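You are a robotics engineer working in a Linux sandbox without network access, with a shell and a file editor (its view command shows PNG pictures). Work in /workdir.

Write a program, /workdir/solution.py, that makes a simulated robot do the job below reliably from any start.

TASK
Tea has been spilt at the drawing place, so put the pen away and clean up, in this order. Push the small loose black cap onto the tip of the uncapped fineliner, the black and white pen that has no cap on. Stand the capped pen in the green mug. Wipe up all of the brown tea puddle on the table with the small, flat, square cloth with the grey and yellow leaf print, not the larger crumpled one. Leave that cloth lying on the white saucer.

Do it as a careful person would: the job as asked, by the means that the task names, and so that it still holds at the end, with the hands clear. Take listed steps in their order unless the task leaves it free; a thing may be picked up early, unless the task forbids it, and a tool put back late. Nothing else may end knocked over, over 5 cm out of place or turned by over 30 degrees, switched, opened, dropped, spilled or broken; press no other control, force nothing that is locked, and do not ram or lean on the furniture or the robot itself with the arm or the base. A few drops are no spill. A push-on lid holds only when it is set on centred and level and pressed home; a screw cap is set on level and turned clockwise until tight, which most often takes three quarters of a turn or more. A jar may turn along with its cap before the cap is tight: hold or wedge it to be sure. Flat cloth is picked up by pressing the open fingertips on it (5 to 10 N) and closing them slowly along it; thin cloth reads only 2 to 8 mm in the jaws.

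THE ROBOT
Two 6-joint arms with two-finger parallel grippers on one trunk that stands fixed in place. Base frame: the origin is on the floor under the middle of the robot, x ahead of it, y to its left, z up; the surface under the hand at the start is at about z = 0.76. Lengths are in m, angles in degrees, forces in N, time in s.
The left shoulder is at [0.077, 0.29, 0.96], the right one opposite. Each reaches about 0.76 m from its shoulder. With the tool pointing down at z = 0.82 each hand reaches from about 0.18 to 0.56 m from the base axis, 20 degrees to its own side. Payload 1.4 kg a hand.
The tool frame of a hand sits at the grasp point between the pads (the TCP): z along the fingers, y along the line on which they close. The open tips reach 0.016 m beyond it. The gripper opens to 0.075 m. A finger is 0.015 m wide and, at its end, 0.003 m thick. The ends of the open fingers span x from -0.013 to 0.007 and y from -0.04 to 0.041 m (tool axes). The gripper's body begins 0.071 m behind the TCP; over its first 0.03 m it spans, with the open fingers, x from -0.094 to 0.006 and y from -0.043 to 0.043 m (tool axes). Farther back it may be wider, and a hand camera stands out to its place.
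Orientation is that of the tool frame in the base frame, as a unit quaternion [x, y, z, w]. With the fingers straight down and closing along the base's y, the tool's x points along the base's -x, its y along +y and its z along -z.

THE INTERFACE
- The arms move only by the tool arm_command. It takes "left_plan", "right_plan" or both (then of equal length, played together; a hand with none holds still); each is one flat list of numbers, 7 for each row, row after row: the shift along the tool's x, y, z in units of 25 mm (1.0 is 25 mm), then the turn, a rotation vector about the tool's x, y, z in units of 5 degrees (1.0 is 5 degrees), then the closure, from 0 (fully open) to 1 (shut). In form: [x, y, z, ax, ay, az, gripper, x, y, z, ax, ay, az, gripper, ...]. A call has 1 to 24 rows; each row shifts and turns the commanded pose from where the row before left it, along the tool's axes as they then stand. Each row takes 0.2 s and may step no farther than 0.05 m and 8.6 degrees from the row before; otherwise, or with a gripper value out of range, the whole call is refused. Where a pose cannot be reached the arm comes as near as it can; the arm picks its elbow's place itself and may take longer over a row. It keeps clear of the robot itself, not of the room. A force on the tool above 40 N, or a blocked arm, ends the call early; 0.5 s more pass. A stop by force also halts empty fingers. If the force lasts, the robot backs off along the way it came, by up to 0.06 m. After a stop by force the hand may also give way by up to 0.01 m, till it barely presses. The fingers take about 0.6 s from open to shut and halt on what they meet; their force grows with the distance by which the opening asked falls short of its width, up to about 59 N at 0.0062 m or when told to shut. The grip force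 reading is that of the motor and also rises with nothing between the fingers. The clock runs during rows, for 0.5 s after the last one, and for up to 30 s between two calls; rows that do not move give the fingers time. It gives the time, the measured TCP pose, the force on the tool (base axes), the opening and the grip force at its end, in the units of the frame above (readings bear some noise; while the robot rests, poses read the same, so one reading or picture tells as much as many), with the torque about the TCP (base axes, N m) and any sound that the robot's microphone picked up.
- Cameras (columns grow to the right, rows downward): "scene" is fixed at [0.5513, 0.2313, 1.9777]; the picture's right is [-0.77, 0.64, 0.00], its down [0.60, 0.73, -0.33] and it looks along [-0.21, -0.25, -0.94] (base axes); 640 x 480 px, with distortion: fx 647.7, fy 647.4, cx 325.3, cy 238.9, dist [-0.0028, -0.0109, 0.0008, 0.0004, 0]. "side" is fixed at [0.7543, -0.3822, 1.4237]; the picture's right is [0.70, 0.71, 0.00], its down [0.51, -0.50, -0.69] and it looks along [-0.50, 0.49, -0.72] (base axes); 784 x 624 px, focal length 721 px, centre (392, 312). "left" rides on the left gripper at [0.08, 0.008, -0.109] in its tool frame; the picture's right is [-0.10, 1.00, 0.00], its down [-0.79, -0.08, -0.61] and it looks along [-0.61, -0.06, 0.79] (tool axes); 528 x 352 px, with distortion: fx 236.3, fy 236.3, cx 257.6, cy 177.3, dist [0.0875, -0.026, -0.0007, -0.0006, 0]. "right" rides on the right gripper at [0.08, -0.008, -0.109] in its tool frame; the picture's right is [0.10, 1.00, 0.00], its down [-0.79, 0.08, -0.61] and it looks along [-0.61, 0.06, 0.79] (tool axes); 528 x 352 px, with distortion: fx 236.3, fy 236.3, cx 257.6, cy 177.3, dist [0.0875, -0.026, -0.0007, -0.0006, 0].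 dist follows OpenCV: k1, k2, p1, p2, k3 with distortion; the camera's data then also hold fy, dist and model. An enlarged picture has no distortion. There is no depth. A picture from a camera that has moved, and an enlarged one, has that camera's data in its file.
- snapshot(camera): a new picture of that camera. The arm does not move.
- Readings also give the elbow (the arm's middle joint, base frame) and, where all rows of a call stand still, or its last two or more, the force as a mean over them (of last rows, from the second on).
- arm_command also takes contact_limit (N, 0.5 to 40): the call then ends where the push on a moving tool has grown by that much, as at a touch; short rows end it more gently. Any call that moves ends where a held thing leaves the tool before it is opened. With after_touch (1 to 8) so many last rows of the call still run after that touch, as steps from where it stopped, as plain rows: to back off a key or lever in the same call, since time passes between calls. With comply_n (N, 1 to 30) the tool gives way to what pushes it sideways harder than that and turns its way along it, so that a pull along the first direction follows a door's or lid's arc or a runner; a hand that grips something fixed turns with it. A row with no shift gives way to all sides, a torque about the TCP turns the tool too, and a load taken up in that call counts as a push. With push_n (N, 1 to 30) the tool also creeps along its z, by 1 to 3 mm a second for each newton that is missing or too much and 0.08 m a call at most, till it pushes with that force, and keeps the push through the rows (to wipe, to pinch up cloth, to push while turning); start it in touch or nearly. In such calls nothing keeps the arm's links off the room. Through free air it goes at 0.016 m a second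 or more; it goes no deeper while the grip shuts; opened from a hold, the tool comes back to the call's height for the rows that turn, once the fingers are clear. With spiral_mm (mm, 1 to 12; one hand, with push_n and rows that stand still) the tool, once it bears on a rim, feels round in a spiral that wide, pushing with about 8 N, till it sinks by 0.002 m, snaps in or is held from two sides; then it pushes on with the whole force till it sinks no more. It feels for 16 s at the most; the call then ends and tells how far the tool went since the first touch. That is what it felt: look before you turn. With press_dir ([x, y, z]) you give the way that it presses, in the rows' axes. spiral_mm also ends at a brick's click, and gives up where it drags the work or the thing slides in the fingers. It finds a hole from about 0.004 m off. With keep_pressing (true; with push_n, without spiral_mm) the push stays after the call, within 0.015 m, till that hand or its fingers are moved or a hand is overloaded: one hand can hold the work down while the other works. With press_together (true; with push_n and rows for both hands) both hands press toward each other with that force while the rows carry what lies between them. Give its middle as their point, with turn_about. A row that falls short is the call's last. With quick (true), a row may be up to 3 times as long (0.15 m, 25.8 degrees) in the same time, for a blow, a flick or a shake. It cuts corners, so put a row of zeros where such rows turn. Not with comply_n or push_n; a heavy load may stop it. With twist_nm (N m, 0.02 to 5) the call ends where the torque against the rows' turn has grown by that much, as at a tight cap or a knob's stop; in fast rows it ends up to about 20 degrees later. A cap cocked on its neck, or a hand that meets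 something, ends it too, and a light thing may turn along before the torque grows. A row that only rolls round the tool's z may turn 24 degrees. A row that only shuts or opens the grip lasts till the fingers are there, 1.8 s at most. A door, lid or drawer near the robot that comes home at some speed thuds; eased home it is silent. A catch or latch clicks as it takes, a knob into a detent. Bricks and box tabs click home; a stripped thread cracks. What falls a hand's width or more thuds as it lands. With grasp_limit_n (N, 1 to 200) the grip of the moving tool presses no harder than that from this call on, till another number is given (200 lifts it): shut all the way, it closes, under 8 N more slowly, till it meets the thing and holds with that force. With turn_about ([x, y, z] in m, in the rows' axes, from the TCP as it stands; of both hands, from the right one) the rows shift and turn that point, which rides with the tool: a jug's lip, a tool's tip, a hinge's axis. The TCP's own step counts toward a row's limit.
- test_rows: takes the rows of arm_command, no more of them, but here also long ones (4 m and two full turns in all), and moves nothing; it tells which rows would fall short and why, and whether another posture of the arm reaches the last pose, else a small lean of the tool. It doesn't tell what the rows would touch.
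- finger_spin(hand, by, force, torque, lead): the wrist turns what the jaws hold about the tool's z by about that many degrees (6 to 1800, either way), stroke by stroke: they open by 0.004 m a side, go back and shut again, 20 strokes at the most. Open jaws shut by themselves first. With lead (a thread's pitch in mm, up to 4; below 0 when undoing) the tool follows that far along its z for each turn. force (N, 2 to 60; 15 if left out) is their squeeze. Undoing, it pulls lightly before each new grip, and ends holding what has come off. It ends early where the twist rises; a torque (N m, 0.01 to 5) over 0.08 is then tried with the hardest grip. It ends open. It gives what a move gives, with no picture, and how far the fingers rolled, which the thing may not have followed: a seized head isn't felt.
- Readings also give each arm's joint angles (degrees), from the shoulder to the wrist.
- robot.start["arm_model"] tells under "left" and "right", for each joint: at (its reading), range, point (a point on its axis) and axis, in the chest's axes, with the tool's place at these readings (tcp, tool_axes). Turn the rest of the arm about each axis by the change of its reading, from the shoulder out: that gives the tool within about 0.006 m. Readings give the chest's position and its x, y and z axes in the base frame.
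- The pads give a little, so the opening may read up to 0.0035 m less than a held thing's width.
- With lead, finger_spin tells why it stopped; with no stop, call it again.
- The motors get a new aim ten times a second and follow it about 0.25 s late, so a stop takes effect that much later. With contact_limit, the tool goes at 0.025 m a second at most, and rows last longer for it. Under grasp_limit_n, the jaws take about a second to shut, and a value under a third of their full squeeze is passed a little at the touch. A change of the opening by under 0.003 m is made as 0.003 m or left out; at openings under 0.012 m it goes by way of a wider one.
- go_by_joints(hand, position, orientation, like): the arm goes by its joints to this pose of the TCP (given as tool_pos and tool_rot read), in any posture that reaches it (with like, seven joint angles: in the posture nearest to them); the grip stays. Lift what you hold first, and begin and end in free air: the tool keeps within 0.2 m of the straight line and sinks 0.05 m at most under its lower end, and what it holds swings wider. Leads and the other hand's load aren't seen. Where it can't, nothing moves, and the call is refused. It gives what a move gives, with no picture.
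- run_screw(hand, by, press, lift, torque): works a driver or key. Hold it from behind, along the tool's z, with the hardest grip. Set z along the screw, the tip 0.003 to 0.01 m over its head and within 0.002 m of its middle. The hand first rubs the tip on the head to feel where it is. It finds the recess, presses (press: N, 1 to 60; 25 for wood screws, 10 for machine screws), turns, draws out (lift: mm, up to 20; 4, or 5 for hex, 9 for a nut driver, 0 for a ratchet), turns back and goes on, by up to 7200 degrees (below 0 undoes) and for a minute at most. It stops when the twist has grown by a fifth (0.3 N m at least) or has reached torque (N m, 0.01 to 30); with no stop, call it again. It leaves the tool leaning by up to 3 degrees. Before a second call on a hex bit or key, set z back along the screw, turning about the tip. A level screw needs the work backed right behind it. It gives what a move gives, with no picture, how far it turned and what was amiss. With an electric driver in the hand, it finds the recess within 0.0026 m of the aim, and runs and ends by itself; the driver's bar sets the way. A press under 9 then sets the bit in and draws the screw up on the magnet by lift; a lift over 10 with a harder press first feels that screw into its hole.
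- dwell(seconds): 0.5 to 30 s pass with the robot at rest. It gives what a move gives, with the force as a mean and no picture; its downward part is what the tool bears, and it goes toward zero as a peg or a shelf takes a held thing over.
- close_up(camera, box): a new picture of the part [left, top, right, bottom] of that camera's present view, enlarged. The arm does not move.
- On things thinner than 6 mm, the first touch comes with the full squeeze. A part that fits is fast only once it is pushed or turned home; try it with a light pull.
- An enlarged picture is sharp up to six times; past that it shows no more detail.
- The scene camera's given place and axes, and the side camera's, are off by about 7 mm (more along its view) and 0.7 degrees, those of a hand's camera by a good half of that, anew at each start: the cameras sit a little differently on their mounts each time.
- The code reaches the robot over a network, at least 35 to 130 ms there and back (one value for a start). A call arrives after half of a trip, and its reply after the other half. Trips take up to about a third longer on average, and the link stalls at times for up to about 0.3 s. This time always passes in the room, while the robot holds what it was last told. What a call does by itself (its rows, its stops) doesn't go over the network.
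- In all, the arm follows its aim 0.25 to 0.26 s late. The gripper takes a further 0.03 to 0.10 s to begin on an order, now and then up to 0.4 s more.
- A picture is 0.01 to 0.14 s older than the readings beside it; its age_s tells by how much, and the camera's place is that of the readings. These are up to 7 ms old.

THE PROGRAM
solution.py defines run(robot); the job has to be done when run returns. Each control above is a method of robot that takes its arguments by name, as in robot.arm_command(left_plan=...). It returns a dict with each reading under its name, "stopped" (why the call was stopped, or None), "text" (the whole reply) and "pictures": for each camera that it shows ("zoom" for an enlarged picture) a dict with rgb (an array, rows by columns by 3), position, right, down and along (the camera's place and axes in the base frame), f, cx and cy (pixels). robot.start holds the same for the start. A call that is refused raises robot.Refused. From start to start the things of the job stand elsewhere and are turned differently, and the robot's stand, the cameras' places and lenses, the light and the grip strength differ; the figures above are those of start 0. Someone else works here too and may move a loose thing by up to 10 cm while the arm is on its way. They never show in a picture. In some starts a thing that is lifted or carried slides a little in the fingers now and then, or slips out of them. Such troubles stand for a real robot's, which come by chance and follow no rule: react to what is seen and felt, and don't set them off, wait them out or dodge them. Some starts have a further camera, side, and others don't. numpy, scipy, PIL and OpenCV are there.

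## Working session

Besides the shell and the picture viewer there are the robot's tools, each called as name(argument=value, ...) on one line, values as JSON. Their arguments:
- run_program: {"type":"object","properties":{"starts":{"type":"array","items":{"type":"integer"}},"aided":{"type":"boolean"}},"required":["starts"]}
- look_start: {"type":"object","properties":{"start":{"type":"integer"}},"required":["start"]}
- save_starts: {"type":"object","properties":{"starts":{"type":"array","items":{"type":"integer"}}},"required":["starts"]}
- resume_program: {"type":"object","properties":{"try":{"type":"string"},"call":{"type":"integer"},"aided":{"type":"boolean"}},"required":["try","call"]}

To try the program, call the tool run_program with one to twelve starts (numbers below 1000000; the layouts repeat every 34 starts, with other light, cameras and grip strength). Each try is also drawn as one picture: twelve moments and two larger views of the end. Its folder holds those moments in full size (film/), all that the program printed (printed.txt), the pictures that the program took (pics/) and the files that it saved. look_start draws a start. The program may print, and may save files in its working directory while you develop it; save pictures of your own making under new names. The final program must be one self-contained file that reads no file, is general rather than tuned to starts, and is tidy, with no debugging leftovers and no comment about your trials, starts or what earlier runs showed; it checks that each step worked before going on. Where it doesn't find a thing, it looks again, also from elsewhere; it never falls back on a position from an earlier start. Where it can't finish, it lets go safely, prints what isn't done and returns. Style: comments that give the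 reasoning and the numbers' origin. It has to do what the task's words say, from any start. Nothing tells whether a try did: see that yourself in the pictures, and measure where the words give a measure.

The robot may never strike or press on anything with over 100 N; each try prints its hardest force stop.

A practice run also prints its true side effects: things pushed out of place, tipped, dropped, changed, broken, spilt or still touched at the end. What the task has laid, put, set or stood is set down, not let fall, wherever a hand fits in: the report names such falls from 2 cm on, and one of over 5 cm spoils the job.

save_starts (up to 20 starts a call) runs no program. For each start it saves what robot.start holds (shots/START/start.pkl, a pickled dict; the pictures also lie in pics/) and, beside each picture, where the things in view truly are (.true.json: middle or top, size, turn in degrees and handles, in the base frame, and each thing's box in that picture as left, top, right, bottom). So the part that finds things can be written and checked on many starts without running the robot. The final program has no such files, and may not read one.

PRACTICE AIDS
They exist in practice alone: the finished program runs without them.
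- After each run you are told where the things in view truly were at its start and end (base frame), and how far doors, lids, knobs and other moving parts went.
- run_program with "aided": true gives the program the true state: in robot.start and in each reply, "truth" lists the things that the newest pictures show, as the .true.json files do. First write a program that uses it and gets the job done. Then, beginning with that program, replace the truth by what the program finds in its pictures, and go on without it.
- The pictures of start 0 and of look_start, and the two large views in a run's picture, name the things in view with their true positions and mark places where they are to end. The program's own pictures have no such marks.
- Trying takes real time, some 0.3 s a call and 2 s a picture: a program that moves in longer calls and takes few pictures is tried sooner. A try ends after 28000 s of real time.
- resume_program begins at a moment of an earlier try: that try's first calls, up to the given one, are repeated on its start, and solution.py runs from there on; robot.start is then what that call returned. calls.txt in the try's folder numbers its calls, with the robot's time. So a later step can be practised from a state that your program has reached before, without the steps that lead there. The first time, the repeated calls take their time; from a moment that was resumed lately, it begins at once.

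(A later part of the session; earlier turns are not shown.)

View /workdir/v/a.png

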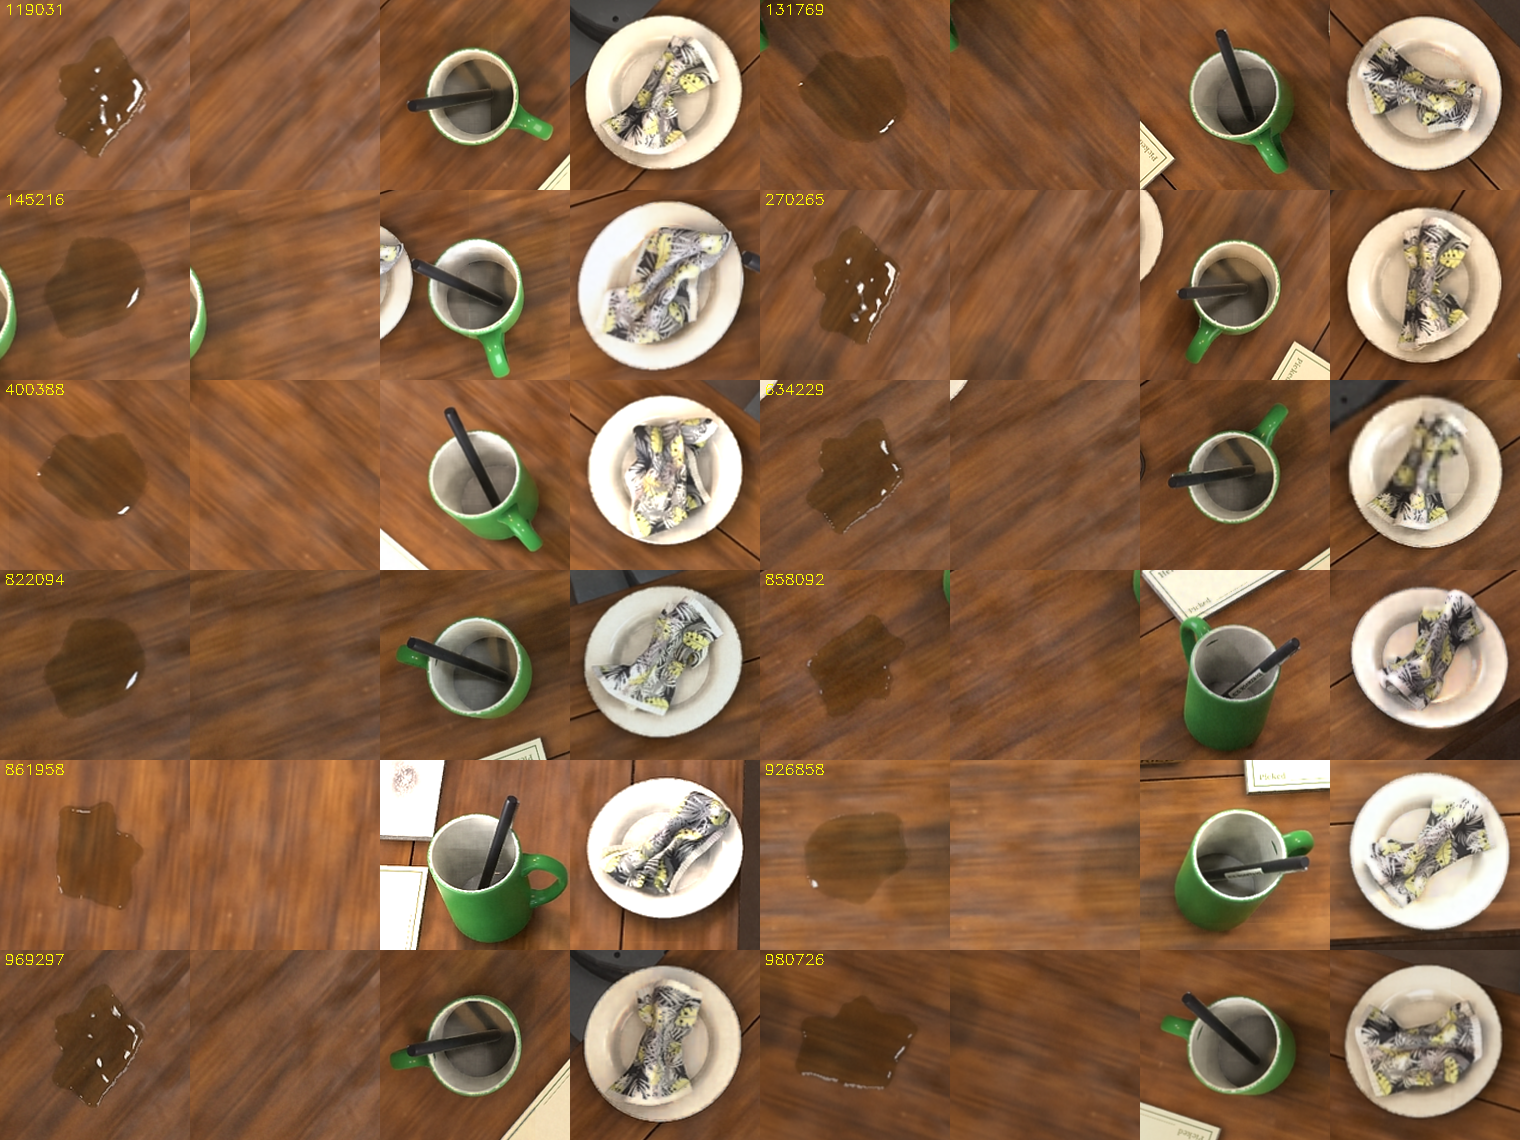

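View /workdir/v/c.png

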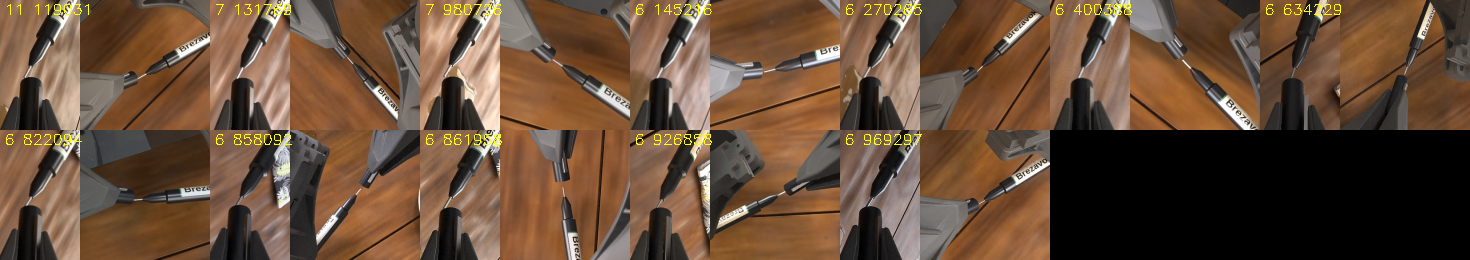

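run_program(starts=[139757,676717,547851,955743,122392,904746,907671,633364,152646,336956,432366,455329])

```text
start 139757: the program ran to its end; ended at 263 s after 141 calls; force stops 0; side effects: none; picture: runs/032_start139757/film.png
truly, at the start (base frame, m): 0.5 mm fineliner pen middle [0.466, 0.034, 0.765], turned -99.0 degrees; mug top [0.53, -0.35, 0.767], turned -169.0 degrees; leaf print cloth middle [0.492, 0.113, 0.763], its own corners [[0.447, 0.165, 0.762], [0.442, 0.155, 0.766], [0.538, 0.156, 0.766], [0.543, 0.154, 0.762]], 55% lying open; saucer middle [0.385, -0.187, 0.769], turned 169.0 degrees; pen cap middle [0.389, -0.05, 0.779], turned -90.0 degrees; pressed cranesbill middle [0.393, 0.226, 0.773], turned -90.0 degrees; mug middle [0.512, -0.353, 0.807], turned -169.0 degrees; pressed rock rose middle [0.373, 0.256, 0.773], turned -90.0 degrees; pressed dandelion leaf middle [0.421, 0.285, 0.773], turned -90.0 degrees; flower press board middle [0.446, 0.281, 0.766], turned -91.0 degrees; pressed flowering sprig middle [0.493, 0.238, 0.773], turned -90.0 degrees; blotting board middle [0.454, 0.288, 0.772], turned -90.0 degrees; magnifying glass middle [0.45, -0.479, 0.764], turned -90.0 degrees; pressed seed head middle [0.394, 0.345, 0.773], turned -90.0 degrees; round glass cup middle [0.607, 0.164, 0.794], turned -48.0 degrees; pressed dandelion middle [0.447, 0.357, 0.773], turned -90.0 degrees
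truly, at the end (base frame, m): 0.5 mm fineliner pen middle [0.522, -0.361, 0.823], turned -40.0 degrees; mug top [0.53, -0.35, 0.767], turned -169.0 degrees; leaf print cloth middle [0.384, -0.19, 0.779], its own corners [[0.403, -0.158, 0.767], [0.384, -0.15, 0.767], [0.438, -0.187, 0.786], [0.423, -0.173, 0.772]], 25% lying open; saucer middle [0.385, -0.187, 0.769], turned 169.0 degrees; magnifying glass middle [0.45, -0.479, 0.764], turned -90.0 degrees; 0.3 mm fineliner pen middle [0.465, 0.54, 0.765], turned -101.0 degrees; mobile phone middle [0.447, 0.453, 0.764], turned -89.0 degrees; pressed seed head middle [0.394, 0.345, 0.773], turned -90.0 degrees; pen cap middle [0.505, -0.381, 0.873], turned -64.0 degrees; magnifying glass middle [0.5, 0.508, 0.764], turned -5.0 degrees; pressed dandelion middle [0.447, 0.357, 0.773], turned -90.0 degrees; pencil middle [0.491, 0.546, 0.764], turned 79.0 degrees; pressed rock rose middle [0.373, 0.256, 0.773], turned -90.0 degrees; pen cap middle [0.521, 0.529, 0.766], turned -101.0 degrees; lavender sketch middle [0.494, 0.648, 0.76], its own corners [[0.416, 0.74, 0.76], [0.386, 0.595, 0.76], [0.572, 0.557, 0.76], [0.602, 0.701, 0.76]], 100% lying open; pressed dandelion leaf middle [0.421, 0.285, 0.773], turned -90.0 degrees
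truly, parts that move: phone side button slides from 0 (shut) to 1 (open) mm: -0 at the start, -0 to -0 on the way, -0 at the end; ink pad lid turns from 0 (shut) to 170 (open) degrees: -0 at the start, -0 to -0 on the way, -0 at the end
Not done: nothing

start 676717: the program ran to its end; ended at 261 s after 147 calls; force stops 0; side effects: none; picture: runs/032_start676717/film.png
truly, at the start (base frame, m): 0.5 mm fineliner pen middle [0.366, 0.134, 0.765], turned -99.0 degrees; mug top [0.458, -0.233, 0.767], turned 95.0 degrees; leaf print cloth middle [0.392, 0.213, 0.763], its own corners [[0.347, 0.265, 0.762], [0.342, 0.255, 0.766], [0.438, 0.256, 0.766], [0.443, 0.254, 0.762]], 55% lying open; saucer middle [0.317, -0.129, 0.769], turned -176.0 degrees; pressed cranesbill middle [0.293, 0.326, 0.773], turned -90.0 degrees; pen cap middle [0.289, 0.05, 0.779], turned -90.0 degrees; round glass cup middle [0.507, 0.264, 0.794], turned -48.0 degrees; pressed flowering sprig middle [0.393, 0.338, 0.773], turned -90.0 degrees; pressed rock rose middle [0.273, 0.356, 0.773], turned -90.0 degrees; lemongrass bunch middle [0.542, 0.199, 0.875], turned -90.0 degrees; pressed dandelion leaf middle [0.321, 0.385, 0.773], turned -90.0 degrees; flower press board middle [0.346, 0.381, 0.766], turned -91.0 degrees; blotting board middle [0.354, 0.388, 0.772], turned -90.0 degrees; lemongrass vase middle [0.572, 0.172, 0.796], turned -90.0 degrees; mug middle [0.456, -0.215, 0.807], turned 95.0 degrees; pressed seed head middle [0.294, 0.445, 0.773], turned -90.0 degrees
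truly, at the end (base frame, m): 0.5 mm fineliner pen middle [0.453, -0.244, 0.822], turned -116.0 degrees; mug top [0.458, -0.233, 0.767], turned 95.0 degrees; leaf print cloth middle [0.317, -0.131, 0.78], its own corners [[0.321, -0.109, 0.767], [0.319, -0.081, 0.78], [0.36, -0.14, 0.773], [0.347, -0.15, 0.767]], 25% lying open; saucer middle [0.317, -0.129, 0.769], turned -176.0 degrees; pressed seed head middle [0.294, 0.445, 0.773], turned -90.0 degrees; mobile phone middle [0.347, 0.553, 0.764], turned -89.0 degrees; pressed dandelion middle [0.348, 0.457, 0.773], turned -90.0 degrees; pressed rock rose middle [0.273, 0.356, 0.773], turned -90.0 degrees; pressed dandelion leaf middle [0.321, 0.385, 0.773], turned -90.0 degrees; 0.3 mm fineliner pen middle [0.365, 0.64, 0.765], turned -101.0 degrees; blotting board middle [0.354, 0.388, 0.772], turned -90.0 degrees; flower press board middle [0.346, 0.381, 0.766], turned -91.0 degrees; magnifying glass middle [0.4, 0.608, 0.764], turned -5.0 degrees; magnifying glass middle [0.35, -0.379, 0.764], turned -90.0 degrees; pressed cranesbill middle [0.293, 0.326, 0.773], turned -90.0 degrees; pressed daisy middle [0.423, 0.434, 0.774], turned -90.0 degrees
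truly, parts that move: phone side button slides from 0 (shut) to 1 (open) mm: -0 at the start, -0 to -0 on the way, -0 at the end; ink pad lid turns from 0 (shut) to 170 (open) degrees: -0 at the start, -0 to -0 on the way, -0 at the end
Not done: nothing

start 547851: the program ran to its end; ended at 256 s after 147 calls; force stops 0; side effects: none; picture: runs/032_start547851/film.png
truly, at the start (base frame, m): 0.5 mm fineliner pen middle [0.466, 0.084, 0.765], turned -99.0 degrees; mug top [0.539, -0.223, 0.767], turned 97.0 degrees; leaf print cloth middle [0.492, 0.163, 0.763], its own corners [[0.447, 0.215, 0.762], [0.442, 0.205, 0.766], [0.538, 0.206, 0.766], [0.543, 0.204, 0.762]], 55% lying open; saucer middle [0.374, -0.28, 0.769], turned -101.0 degrees; pressed seed head middle [0.394, 0.395, 0.773], turned -90.0 degrees; pressed rock rose middle [0.373, 0.306, 0.773], turned -90.0 degrees; pressed dandelion middle [0.448, 0.407, 0.773], turned -90.0 degrees; mobile phone middle [0.447, 0.503, 0.764], turned -89.0 degrees; pressed dandelion leaf middle [0.421, 0.335, 0.773], turned -90.0 degrees; blotting board middle [0.454, 0.338, 0.772], turned -90.0 degrees; mug middle [0.537, -0.205, 0.807], turned 97.0 degrees; flower press board middle [0.446, 0.331, 0.766], turned -91.0 degrees; pressed cranesbill middle [0.393, 0.276, 0.773], turned -90.0 degrees; 0.3 mm fineliner pen middle [0.465, 0.59, 0.765], turned -101.0 degrees; pen cap middle [0.389, 0.0, 0.779], turned -90.0 degrees; magnifying glass middle [0.5, 0.558, 0.764], turned -5.0 degrees
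truly, at the end (base frame, m): 0.5 mm fineliner pen middle [0.528, -0.234, 0.824], turned -40.0 degrees; mug top [0.539, -0.223, 0.767], turned 97.0 degrees; leaf print cloth middle [0.371, -0.275, 0.781], its own corners [[0.394, -0.27, 0.767], [0.361, -0.251, 0.768], [0.43, -0.279, 0.78], [0.427, -0.281, 0.777]], 24% lying open; saucer middle [0.374, -0.28, 0.769], turned -101.0 degrees; magnifying glass middle [0.45, -0.429, 0.764], turned -90.0 degrees; pressed rock rose middle [0.373, 0.306, 0.773], turned -90.0 degrees; pressed dandelion leaf middle [0.421, 0.335, 0.773], turned -90.0 degrees; blotting board middle [0.454, 0.338, 0.772], turned -90.0 degrees; flower press board middle [0.446, 0.331, 0.766], turned -91.0 degrees; pressed cranesbill middle [0.393, 0.276, 0.773], turned -90.0 degrees; pencil middle [0.539, -0.6, 0.764], turned -90.0 degrees; pen cap middle [0.513, -0.253, 0.874], turned -69.0 degrees; pressed daisy middle [0.523, 0.383, 0.774], turned -90.0 degrees; pressed flowering sprig middle [0.493, 0.288, 0.773], turned -90.0 degrees
truly, parts that move: ink pad lid turns from 0 (shut) to 170 (open) degrees: -0 at the start, -0 to -0 on the way, -0 at the end
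Not done: nothing

start 955743: the program ran to its end; ended at 248 s after 141 calls; force stops 0; side effects: none; picture: runs/032_start955743/film.png
truly, at the start (base frame, m): 0.5 mm fineliner pen middle [0.466, 0.034, 0.765], turned -99.0 degrees; mug top [0.544, -0.281, 0.767], turned 113.0 degrees; leaf print cloth middle [0.492, 0.113, 0.763], its own corners [[0.447, 0.165, 0.762], [0.442, 0.155, 0.766], [0.538, 0.156, 0.766], [0.543, 0.154, 0.762]], 55% lying open; saucer middle [0.378, -0.309, 0.769], turned -74.0 degrees; pressed seed head middle [0.394, 0.345, 0.773], turned -90.0 degrees; pen cap middle [0.389, -0.05, 0.779], turned -90.0 degrees; pressed dandelion middle [0.448, 0.357, 0.773], turned -90.0 degrees; mobile phone middle [0.447, 0.453, 0.764], turned -89.0 degrees; pressed rock rose middle [0.373, 0.256, 0.773], turned -90.0 degrees; pressed dandelion leaf middle [0.421, 0.285, 0.773], turned -90.0 degrees; blotting board middle [0.454, 0.288, 0.772], turned -90.0 degrees; 0.3 mm fineliner pen middle [0.465, 0.54, 0.765], turned -101.0 degrees; flower press board middle [0.446, 0.281, 0.766], turned -91.0 degrees; magnifying glass middle [0.5, 0.508, 0.764], turned -5.0 degrees; pressed cranesbill middle [0.393, 0.226, 0.773], turned -90.0 degrees; pressed daisy middle [0.523, 0.333, 0.774], turned -90.0 degrees
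truly, at the end (base frame, m): 0.5 mm fineliner pen middle [0.536, -0.29, 0.822], turned -62.0 degrees; mug top [0.544, -0.281, 0.767], turned 113.0 degrees; leaf print cloth middle [0.375, -0.309, 0.782], its own corners [[0.332, -0.295, 0.776], [0.35, -0.279, 0.772], [0.418, -0.278, 0.776], [0.42, -0.304, 0.775]], 23% lying open; saucer middle [0.378, -0.309, 0.769], turned -74.0 degrees; mobile phone middle [0.447, 0.453, 0.764], turned -89.0 degrees; pressed seed head middle [0.394, 0.345, 0.773], turned -90.0 degrees; magnifying glass middle [0.45, -0.479, 0.764], turned -90.0 degrees; pressed dandelion middle [0.448, 0.357, 0.773], turned -90.0 degrees; pressed rock rose middle [0.373, 0.256, 0.773], turned -90.0 degrees; pressed dandelion leaf middle [0.421, 0.285, 0.773], turned -90.0 degrees; blotting board middle [0.454, 0.288, 0.772], turned -90.0 degrees; pen cap middle [0.519, -0.312, 0.871], turned -65.0 degrees; flower press board middle [0.446, 0.281, 0.766], turned -91.0 degrees; pressed cranesbill middle [0.393, 0.226, 0.773], turned -90.0 degrees; pencil middle [0.539, -0.65, 0.764], turned -90.0 degrees; pressed daisy middle [0.523, 0.333, 0.774], turned -90.0 degrees
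truly, parts that move: phone side button slides from 0 (shut) to 1 (open) mm: -0 at the start, -0 to -0 on the way, -0 at the end; ink pad lid turns from 0 (shut) to 170 (open) degrees: -0 at the start, -0 to -0 on the way, -0 at the end
Not done: nothing

start 122392: the program ran to its end; ended at 273 s after 149 calls; force stops 0; side effects: none; picture: runs/032_start122392/film.png
truly, at the start (base frame, m): 0.5 mm fineliner pen middle [0.466, 0.134, 0.765], turned -99.0 degrees; mug top [0.529, -0.141, 0.767], turned -179.0 degrees; leaf print cloth middle [0.492, 0.213, 0.763], its own corners [[0.447, 0.265, 0.762], [0.442, 0.255, 0.766], [0.538, 0.256, 0.766], [0.543, 0.254, 0.762]], 55% lying open; saucer middle [0.357, -0.212, 0.769], turned 94.0 degrees; pressed seed head middle [0.394, 0.445, 0.773], turned -90.0 degrees; pressed rock rose middle [0.373, 0.356, 0.773], turned -90.0 degrees; pen cap middle [0.389, 0.05, 0.779], turned -90.0 degrees; pressed dandelion middle [0.448, 0.457, 0.773], turned -90.0 degrees; mug middle [0.511, -0.142, 0.807], turned -179.0 degrees; pressed dandelion leaf middle [0.421, 0.385, 0.773], turned -90.0 degrees; pressed cranesbill middle [0.393, 0.326, 0.773], turned -90.0 degrees; blotting board middle [0.454, 0.388, 0.772], turned -90.0 degrees; flower press board middle [0.446, 0.381, 0.766], turned -91.0 degrees; mobile phone middle [0.447, 0.553, 0.764], turned -89.0 degrees; pressed daisy middle [0.523, 0.433, 0.774], turned -90.0 degrees; 0.3 mm fineliner pen middle [0.465, 0.64, 0.765], turned -101.0 degrees
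truly, at the end (base frame, m): 0.5 mm fineliner pen middle [0.52, -0.151, 0.823], turned -38.0 degrees; leaf print cloth middle [0.357, -0.215, 0.78], its own corners [[0.38, -0.205, 0.767], [0.377, -0.174, 0.773], [0.399, -0.237, 0.779], [0.398, -0.237, 0.775]], 25% lying open; saucer middle [0.357, -0.212, 0.769], turned 94.0 degrees; pressed seed head middle [0.394, 0.445, 0.773], turned -90.0 degrees; pressed rock rose middle [0.373, 0.356, 0.773], turned -90.0 degrees; pressed dandelion middle [0.448, 0.457, 0.773], turned -90.0 degrees; mobile phone middle [0.447, 0.553, 0.764], turned -89.0 degrees; pressed dandelion leaf middle [0.421, 0.385, 0.773], turned -90.0 degrees; pressed cranesbill middle [0.393, 0.326, 0.773], turned -90.0 degrees; blotting board middle [0.454, 0.388, 0.772], turned -90.0 degrees; flower press board middle [0.446, 0.381, 0.766], turned -91.0 degrees; 0.3 mm fineliner pen middle [0.465, 0.64, 0.765], turned -101.0 degrees; magnifying glass middle [0.45, -0.379, 0.764], turned -90.0 degrees; magnifying glass middle [0.5, 0.608, 0.764], turned -5.0 degrees; pencil middle [0.491, 0.645, 0.764], turned 79.0 degrees; pressed daisy middle [0.523, 0.433, 0.774], turned -90.0 degrees
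truly, parts that move: phone side button slides from 0 (shut) to 1 (open) mm: -0 at the start, -0 to -0 on the way, -0 at the end; ink pad lid turns from 0 (shut) to 170 (open) degrees: -0 at the start, -0 to -0 on the way, -0 at the end
Not done: nothing

start 904746: the program ran to its end; ended at 253 s after 149 calls; force stops 0; side effects: none; picture: runs/032_start904746/film.png
truly, at the start (base frame, m): 0.5 mm fineliner pen middle [0.416, 0.134, 0.765], turned -99.0 degrees; mug top [0.47, -0.182, 0.767], turned -13.0 degrees; leaf print cloth middle [0.442, 0.213, 0.763], its own corners [[0.397, 0.265, 0.762], [0.392, 0.255, 0.766], [0.488, 0.256, 0.766], [0.493, 0.254, 0.762]], 55% lying open; saucer middle [0.329, -0.075, 0.769], turned 10.0 degrees; pen cap middle [0.339, 0.05, 0.779], turned -90.0 degrees; mug middle [0.487, -0.186, 0.807], turned -13.0 degrees; pressed cranesbill middle [0.343, 0.326, 0.773], turned -90.0 degrees; pressed rock rose middle [0.323, 0.356, 0.773], turned -90.0 degrees; pressed flowering sprig middle [0.443, 0.338, 0.773], turned -90.0 degrees; pressed dandelion leaf middle [0.371, 0.385, 0.773], turned -90.0 degrees; flower press board middle [0.396, 0.381, 0.766], turned -91.0 degrees; magnifying glass middle [0.4, -0.379, 0.764], turned -90.0 degrees; blotting board middle [0.404, 0.388, 0.772], turned -90.0 degrees; round glass cup middle [0.557, 0.264, 0.794], turned -48.0 degrees; rubber stamp middle [0.62, -0.07, 0.799], turned -90.0 degrees; lemongrass bunch middle [0.592, 0.199, 0.875], turned -90.0 degrees
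truly, at the end (base frame, m): 0.5 mm fineliner pen middle [0.466, -0.194, 0.822], turned -55.0 degrees; mug top [0.47, -0.182, 0.767], turned -13.0 degrees; leaf print cloth middle [0.334, -0.075, 0.78], its own corners [[0.332, -0.049, 0.767], [0.34, -0.021, 0.778], [0.38, -0.094, 0.778], [0.353, -0.103, 0.773]], 27% lying open; saucer middle [0.329, -0.075, 0.769], turned 10.0 degrees; pressed seed head middle [0.344, 0.445, 0.773], turned -90.0 degrees; mobile phone middle [0.397, 0.553, 0.764], turned -89.0 degrees; pressed dandelion middle [0.397, 0.457, 0.773], turned -90.0 degrees; pressed rock rose middle [0.323, 0.356, 0.773], turned -90.0 degrees; pressed dandelion leaf middle [0.371, 0.385, 0.773], turned -90.0 degrees; blotting board middle [0.404, 0.388, 0.772], turned -90.0 degrees; flower press board middle [0.396, 0.381, 0.766], turned -91.0 degrees; pressed cranesbill middle [0.343, 0.326, 0.773], turned -90.0 degrees; magnifying glass middle [0.4, -0.379, 0.764], turned -90.0 degrees; pencil middle [0.489, -0.55, 0.764], turned -90.0 degrees; pressed daisy middle [0.473, 0.434, 0.774], turned -90.0 degrees; pressed flowering sprig middle [0.443, 0.338, 0.773], turned -90.0 degrees
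truly, parts that move: phone side button slides from 0 (shut) to 1 (open) mm: -0 at the start, -0 to -0 on the way, -0 at the end; ink pad lid turns from 0 (shut) to 170 (open) degrees: -0 at the start, -0 to -0 on the way, -0 at the end
Not done: nothing

start 907671: the program ran to its end; ended at 322 s after 213 calls; force stops 0; side effects: none; picture: runs/032_start907671/film.png
truly, at the start (base frame, m): 0.5 mm fineliner pen middle [0.466, 0.034, 0.765], turned -99.0 degrees; leaf print cloth middle [0.492, 0.113, 0.763], its own corners [[0.447, 0.165, 0.762], [0.442, 0.155, 0.766], [0.538, 0.156, 0.766], [0.543, 0.154, 0.762]], 55% lying open; saucer middle [0.379, -0.23, 0.769], turned 122.0 degrees; pressed seed head middle [0.394, 0.345, 0.773], turned -90.0 degrees; pen cap middle [0.389, -0.05, 0.779], turned -90.0 degrees; mobile phone middle [0.447, 0.453, 0.764], turned -89.0 degrees; pressed dandelion middle [0.448, 0.357, 0.773], turned -90.0 degrees; mug middle [0.545, -0.285, 0.807], turned 58.0 degrees; pressed rock rose middle [0.373, 0.256, 0.773], turned -90.0 degrees; pressed dandelion leaf middle [0.421, 0.285, 0.773], turned -90.0 degrees; 0.3 mm fineliner pen middle [0.465, 0.54, 0.765], turned -101.0 degrees; blotting board middle [0.454, 0.288, 0.772], turned -90.0 degrees; flower press board middle [0.446, 0.281, 0.766], turned -91.0 degrees; magnifying glass middle [0.5, 0.508, 0.764], turned -5.0 degrees; pressed cranesbill middle [0.393, 0.226, 0.773], turned -90.0 degrees; pencil middle [0.491, 0.545, 0.764], turned 79.0 degrees
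truly, at the end (base frame, m): 0.5 mm fineliner pen middle [0.523, -0.31, 0.824], turned -51.0 degrees; mug top [0.536, -0.3, 0.767], turned 58.0 degrees; leaf print cloth middle [0.376, -0.229, 0.778], its own corners [[0.353, -0.214, 0.767], [0.354, -0.194, 0.773], [0.424, -0.197, 0.779], [0.416, -0.197, 0.776]], 29% lying open; saucer middle [0.379, -0.23, 0.769], turned 122.0 degrees; magnifying glass middle [0.45, -0.479, 0.764], turned -90.0 degrees; mobile phone middle [0.447, 0.453, 0.764], turned -89.0 degrees; pressed seed head middle [0.394, 0.345, 0.773], turned -90.0 degrees; pen cap middle [0.505, -0.325, 0.875], turned -57.0 degrees; pressed dandelion middle [0.448, 0.357, 0.773], turned -90.0 degrees; pressed rock rose middle [0.373, 0.256, 0.773], turned -90.0 degrees; pressed dandelion leaf middle [0.421, 0.285, 0.773], turned -90.0 degrees; blotting board middle [0.454, 0.288, 0.772], turned -90.0 degrees; flower press board middle [0.446, 0.281, 0.766], turned -91.0 degrees; pencil middle [0.539, -0.65, 0.764], turned -90.0 degrees; pressed cranesbill middle [0.393, 0.226, 0.773], turned -90.0 degrees; mug middle [0.545, -0.285, 0.807], turned 58.0 degrees
truly, parts that move: ink pad lid turns from 0 (shut) to 170 (open) degrees: -0 at the start, -0 to -0 on the way, -0 at the end
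Not done: nothing

start 633364: the program ran to its end; ended at 257 s after 149 calls; force stops 0; side effects: none; picture: runs/032_start633364/film.png
truly, at the start (base frame, m): 0.5 mm fineliner pen middle [0.366, 0.134, 0.765], turned -99.0 degrees; mug top [0.45, -0.15, 0.767], turned -90.0 degrees; leaf print cloth middle [0.392, 0.213, 0.763], its own corners [[0.347, 0.265, 0.762], [0.342, 0.255, 0.766], [0.438, 0.256, 0.766], [0.443, 0.254, 0.762]], 55% lying open; saucer middle [0.3, -0.235, 0.769], turned -113.0 degrees; mug middle [0.45, -0.168, 0.807], turned -90.0 degrees; pen cap middle [0.289, 0.05, 0.779], turned -90.0 degrees; pressed cranesbill middle [0.293, 0.326, 0.773], turned -90.0 degrees; round glass cup middle [0.507, 0.264, 0.794], turned -48.0 degrees; pressed rock rose middle [0.273, 0.356, 0.773], turned -90.0 degrees; pressed flowering sprig middle [0.393, 0.338, 0.773], turned -90.0 degrees; magnifying glass middle [0.35, -0.379, 0.764], turned -90.0 degrees; lemongrass bunch middle [0.542, 0.199, 0.875], turned -90.0 degrees; pressed dandelion leaf middle [0.321, 0.385, 0.773], turned -90.0 degrees; flower press board middle [0.346, 0.381, 0.766], turned -91.0 degrees; blotting board middle [0.354, 0.388, 0.772], turned -90.0 degrees; rubber stamp middle [0.57, -0.07, 0.799], turned -90.0 degrees
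truly, at the end (base frame, m): 0.5 mm fineliner pen middle [0.442, -0.16, 0.823], turned -75.0 degrees; mug top [0.45, -0.15, 0.767], turned -90.0 degrees; leaf print cloth middle [0.299, -0.238, 0.777], its own corners [[0.284, -0.202, 0.767], [0.281, -0.203, 0.78], [0.342, -0.202, 0.778], [0.343, -0.21, 0.776]], 26% lying open; saucer middle [0.3, -0.235, 0.769], turned -113.0 degrees; pressed seed head middle [0.294, 0.445, 0.773], turned -90.0 degrees; pressed dandelion middle [0.348, 0.457, 0.773], turned -90.0 degrees; mobile phone middle [0.347, 0.553, 0.764], turned -89.0 degrees; pressed rock rose middle [0.273, 0.356, 0.773], turned -90.0 degrees; pressed dandelion leaf middle [0.321, 0.385, 0.773], turned -90.0 degrees; blotting board middle [0.354, 0.388, 0.772], turned -90.0 degrees; flower press board middle [0.346, 0.381, 0.766], turned -91.0 degrees; 0.3 mm fineliner pen middle [0.365, 0.64, 0.765], turned -101.0 degrees; pressed cranesbill middle [0.293, 0.326, 0.773], turned -90.0 degrees; magnifying glass middle [0.4, 0.608, 0.764], turned -5.0 degrees; pressed daisy middle [0.423, 0.434, 0.774], turned -90.0 degrees; magnifying glass middle [0.35, -0.379, 0.764], turned -90.0 degrees
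truly, parts that move: phone side button slides from 0 (shut) to 1 (open) mm: -0 at the start, -0 to -0 on the way, -0 at the end
Not done: nothing

start 152646: the program ran to its end; ended at 276 s after 153 calls; force stops 0; side effects: none; picture: runs/032_start152646/film.png
truly, at the start (base frame, m): 0.5 mm fineliner pen middle [0.466, 0.134, 0.765], turned -99.0 degrees; mug top [0.522, -0.183, 0.767], turned -9.0 degrees; leaf print cloth middle [0.492, 0.213, 0.763], its own corners [[0.447, 0.265, 0.762], [0.442, 0.255, 0.766], [0.538, 0.256, 0.766], [0.543, 0.254, 0.762]], 55% lying open; saucer middle [0.363, -0.079, 0.769], turned -1.0 degrees; pen cap middle [0.389, 0.05, 0.779], turned -90.0 degrees; mug middle [0.54, -0.186, 0.807], turned -9.0 degrees; pressed cranesbill middle [0.393, 0.326, 0.773], turned -90.0 degrees; pressed rock rose middle [0.373, 0.356, 0.773], turned -90.0 degrees; magnifying glass middle [0.45, -0.379, 0.764], turned -90.0 degrees; pressed dandelion leaf middle [0.421, 0.385, 0.773], turned -90.0 degrees; flower press board middle [0.446, 0.381, 0.766], turned -91.0 degrees; pressed flowering sprig middle [0.493, 0.338, 0.773], turned -90.0 degrees; blotting board middle [0.454, 0.388, 0.772], turned -90.0 degrees; pressed seed head middle [0.394, 0.445, 0.773], turned -90.0 degrees; round glass cup middle [0.607, 0.264, 0.794], turned -48.0 degrees; rubber stamp middle [0.67, -0.07, 0.799], turned -90.0 degrees
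truly, at the end (base frame, m): 0.5 mm fineliner pen middle [0.519, -0.193, 0.821], turned -29.0 degrees; mug top [0.522, -0.183, 0.767], turned -9.0 degrees; leaf print cloth middle [0.363, -0.082, 0.781], its own corners [[0.361, -0.052, 0.767], [0.365, -0.034, 0.774], [0.409, -0.085, 0.774], [0.399, -0.101, 0.776]], 24% lying open; saucer middle [0.363, -0.079, 0.769], turned -1.0 degrees; pressed seed head middle [0.394, 0.445, 0.773], turned -90.0 degrees; pressed rock rose middle [0.373, 0.356, 0.773], turned -90.0 degrees; pressed dandelion middle [0.448, 0.457, 0.773], turned -90.0 degrees; mobile phone middle [0.447, 0.553, 0.764], turned -89.0 degrees; pressed dandelion leaf middle [0.421, 0.385, 0.773], turned -90.0 degrees; pressed cranesbill middle [0.393, 0.326, 0.773], turned -90.0 degrees; blotting board middle [0.454, 0.388, 0.772], turned -90.0 degrees; flower press board middle [0.446, 0.381, 0.766], turned -91.0 degrees; magnifying glass middle [0.45, -0.379, 0.764], turned -90.0 degrees; pressed daisy middle [0.523, 0.433, 0.774], turned -90.0 degrees; pencil middle [0.539, -0.55, 0.764], turned -90.0 degrees; pressed flowering sprig middle [0.493, 0.338, 0.773], turned -90.0 degrees
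truly, parts that move: phone side button slides from 0 (shut) to 1 (open) mm: -0 at the start, -0 to -0 on the way, -0 at the end; ink pad lid turns from 0 (shut) to 170 (open) degrees: -0 at the start, -0 to -0 on the way, -0 at the end
Not done: nothing

start 336956: the program ran to its end; ended at 268 s after 143 calls; force stops 0; side effects: none; picture: runs/032_start336956/film.png
truly, at the start (base frame, m): 0.5 mm fineliner pen middle [0.466, 0.084, 0.765], turned -99.0 degrees; mug top [0.535, -0.193, 0.767], turned -96.0 degrees; leaf print cloth middle [0.492, 0.163, 0.763], its own corners [[0.447, 0.215, 0.762], [0.442, 0.205, 0.766], [0.538, 0.206, 0.766], [0.543, 0.204, 0.762]], 55% lying open; saucer middle [0.375, -0.12, 0.769], turned 169.0 degrees; pen cap middle [0.389, 0.0, 0.779], turned -90.0 degrees; pressed cranesbill middle [0.393, 0.276, 0.773], turned -90.0 degrees; mug middle [0.533, -0.211, 0.807], turned -96.0 degrees; pressed rock rose middle [0.373, 0.306, 0.773], turned -90.0 degrees; pressed dandelion leaf middle [0.421, 0.335, 0.773], turned -90.0 degrees; flower press board middle [0.446, 0.331, 0.766], turned -91.0 degrees; blotting board middle [0.454, 0.338, 0.772], turned -90.0 degrees; pressed flowering sprig middle [0.493, 0.288, 0.773], turned -90.0 degrees; pressed seed head middle [0.394, 0.395, 0.773], turned -90.0 degrees; round glass cup middle [0.607, 0.214, 0.794], turned -48.0 degrees; pressed dandelion middle [0.448, 0.407, 0.773], turned -90.0 degrees; magnifying glass middle [0.45, -0.429, 0.764], turned -90.0 degrees
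truly, at the end (base frame, m): 0.5 mm fineliner pen middle [0.528, -0.204, 0.822], turned -80.0 degrees; mug top [0.535, -0.193, 0.767], turned -96.0 degrees; leaf print cloth middle [0.38, -0.118, 0.782], its own corners [[0.383, -0.087, 0.766], [0.392, -0.079, 0.776], [0.42, -0.14, 0.777], [0.418, -0.129, 0.773]], 22% lying open; saucer middle [0.375, -0.12, 0.769], turned 169.0 degrees; pressed seed head middle [0.394, 0.395, 0.773], turned -90.0 degrees; mobile phone middle [0.447, 0.503, 0.764], turned -89.0 degrees; magnifying glass middle [0.45, -0.429, 0.764], turned -90.0 degrees; 0.3 mm fineliner pen middle [0.465, 0.59, 0.765], turned -101.0 degrees; pressed dandelion middle [0.448, 0.407, 0.773], turned -90.0 degrees; pressed rock rose middle [0.373, 0.306, 0.773], turned -90.0 degrees; magnifying glass middle [0.5, 0.558, 0.764], turned -5.0 degrees; pressed dandelion leaf middle [0.421, 0.335, 0.773], turned -90.0 degrees; pencil middle [0.491, 0.595, 0.764], turned 79.0 degrees; blotting board middle [0.454, 0.338, 0.772], turned -90.0 degrees; flower press board middle [0.446, 0.331, 0.766], turned -91.0 degrees; pressed cranesbill middle [0.393, 0.276, 0.773], turned -90.0 degrees
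truly, parts that move: phone side button slides from 0 (shut) to 1 (open) mm: -0 at the start, -0 to -0 on the way, -0 at the end; ink pad lid turns from 0 (shut) to 170 (open) degrees: -0 at the start, -0 to -0 on the way, -0 at the end
Not done: nothing

start 432366: the program ran to its end; ended at 320 s after 207 calls; force stops 0; side effects: none; picture: runs/032_start432366/film.png
truly, at the start (base frame, m): 0.5 mm fineliner pen middle [0.416, 0.084, 0.765], turned -99.0 degrees; mug top [0.49, -0.326, 0.767], turned 69.0 degrees; leaf print cloth middle [0.442, 0.163, 0.763], its own corners [[0.397, 0.215, 0.762], [0.392, 0.205, 0.766], [0.488, 0.206, 0.766], [0.493, 0.204, 0.762]], 55% lying open; saucer middle [0.321, -0.115, 0.769], turned 35.0 degrees; pen cap middle [0.339, 0.0, 0.779], turned -90.0 degrees; pressed cranesbill middle [0.343, 0.276, 0.773], turned -90.0 degrees; pressed rock rose middle [0.323, 0.306, 0.773], turned -90.0 degrees; pressed flowering sprig middle [0.443, 0.288, 0.773], turned -90.0 degrees; pressed dandelion leaf middle [0.371, 0.335, 0.773], turned -90.0 degrees; flower press board middle [0.396, 0.331, 0.766], turned -91.0 degrees; blotting board middle [0.404, 0.338, 0.772], turned -90.0 degrees; mug middle [0.496, -0.309, 0.807], turned 69.0 degrees; round glass cup middle [0.557, 0.214, 0.794], turned -48.0 degrees; pressed seed head middle [0.344, 0.395, 0.773], turned -90.0 degrees; lemongrass bunch middle [0.592, 0.149, 0.875], turned -90.0 degrees; magnifying glass middle [0.4, -0.429, 0.764], turned -90.0 degrees
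truly, at the end (base frame, m): 0.5 mm fineliner pen middle [0.477, -0.34, 0.825], turned -83.0 degrees; mug top [0.49, -0.326, 0.767], turned 69.0 degrees; leaf print cloth middle [0.325, -0.115, 0.781], its own corners [[0.317, -0.076, 0.771], [0.33, -0.066, 0.779], [0.366, -0.117, 0.774], [0.353, -0.12, 0.767]], 25% lying open; saucer middle [0.321, -0.115, 0.769], turned 35.0 degrees; pressed seed head middle [0.344, 0.395, 0.773], turned -90.0 degrees; mobile phone middle [0.397, 0.503, 0.764], turned -89.0 degrees; pressed dandelion middle [0.398, 0.407, 0.773], turned -90.0 degrees; 0.3 mm fineliner pen middle [0.415, 0.59, 0.765], turned -101.0 degrees; magnifying glass middle [0.4, -0.429, 0.764], turned -90.0 degrees; pressed rock rose middle [0.323, 0.306, 0.773], turned -90.0 degrees; magnifying glass middle [0.45, 0.558, 0.764], turned -5.0 degrees; pressed dandelion leaf middle [0.371, 0.335, 0.773], turned -90.0 degrees; pen cap middle [0.465, -0.356, 0.878], turned -80.0 degrees; pencil middle [0.441, 0.595, 0.764], turned 79.0 degrees; blotting board middle [0.404, 0.338, 0.772], turned -90.0 degrees; flower press board middle [0.396, 0.331, 0.766], turned -91.0 degrees
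truly, parts that move: phone side button slides from 0 (shut) to 1 (open) mm: -0 at the start, -0 to -0 on the way, -0 at the end; ink pad lid turns from 0 (shut) to 170 (open) degrees: -0 at the start, -0 to -0 on the way, -0 at the end
Not done: nothing

start 455329: the program ran to its end; ended at 251 s after 144 calls; force stops 0; side effects: none; picture: runs/032_start455329/film.png
truly, at the start (base frame, m): 0.5 mm fineliner pen middle [0.416, 0.034, 0.765], turned -99.0 degrees; mug top [0.484, -0.206, 0.767], turned -90.0 degrees; leaf print cloth middle [0.442, 0.113, 0.763], its own corners [[0.397, 0.165, 0.762], [0.392, 0.155, 0.766], [0.488, 0.156, 0.766], [0.493, 0.154, 0.762]], 55% lying open; saucer middle [0.336, -0.322, 0.769], turned 139.0 degrees; pen cap middle [0.339, -0.05, 0.779], turned -90.0 degrees; pressed cranesbill middle [0.343, 0.226, 0.773], turned -90.0 degrees; pressed rock rose middle [0.323, 0.256, 0.773], turned -90.0 degrees; mug middle [0.484, -0.224, 0.807], turned -90.0 degrees; pressed flowering sprig middle [0.443, 0.238, 0.773], turned -90.0 degrees; pressed dandelion leaf middle [0.371, 0.285, 0.773], turned -90.0 degrees; flower press board middle [0.396, 0.281, 0.766], turned -91.0 degrees; blotting board middle [0.404, 0.288, 0.772], turned -90.0 degrees; round glass cup middle [0.557, 0.164, 0.794], turned -48.0 degrees; pressed seed head middle [0.344, 0.345, 0.773], turned -90.0 degrees; lemongrass bunch middle [0.592, 0.099, 0.875], turned -90.0 degrees; magnifying glass middle [0.4, -0.479, 0.764], turned -90.0 degrees
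truly, at the end (base frame, m): 0.5 mm fineliner pen middle [0.478, -0.218, 0.823], turned -62.0 degrees; mug top [0.484, -0.206, 0.767], turned -90.0 degrees; leaf print cloth middle [0.336, -0.32, 0.777], its own corners [[0.36, -0.295, 0.767], [0.36, -0.281, 0.776], [0.377, -0.357, 0.78], [0.376, -0.337, 0.773]], 27% lying open; saucer middle [0.336, -0.322, 0.769], turned 139.0 degrees; magnifying glass middle [0.4, -0.479, 0.764], turned -90.0 degrees; mobile phone middle [0.397, 0.453, 0.764], turned -89.0 degrees; 0.3 mm fineliner pen middle [0.415, 0.54, 0.765], turned -101.0 degrees; pressed seed head middle [0.344, 0.345, 0.773], turned -90.0 degrees; magnifying glass middle [0.45, 0.508, 0.764], turned -5.0 degrees; pressed dandelion middle [0.398, 0.357, 0.773], turned -90.0 degrees; pencil middle [0.441, 0.545, 0.764], turned 79.0 degrees; pressed rock rose middle [0.323, 0.256, 0.773], turned -90.0 degrees; pen cap middle [0.471, 0.529, 0.766], turned -101.0 degrees; pressed dandelion leaf middle [0.371, 0.285, 0.773], turned -90.0 degrees; lavender sketch middle [0.444, 0.648, 0.76], its own corners [[0.366, 0.74, 0.76], [0.336, 0.595, 0.76], [0.522, 0.556, 0.76], [0.552, 0.701, 0.76]], 100% lying open; pencil middle [0.489, -0.65, 0.764], turned -90.0 degrees
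truly, parts that move: phone side button slides from 0 (shut) to 1 (open) mm: -0 at the start, -0 to -0 on the way, -0 at the end; ink pad lid turns from 0 (shut) to 170 (open) degrees: -0 at the start, -0 to -0 on the way, -0 at the end
Not done: nothing
```

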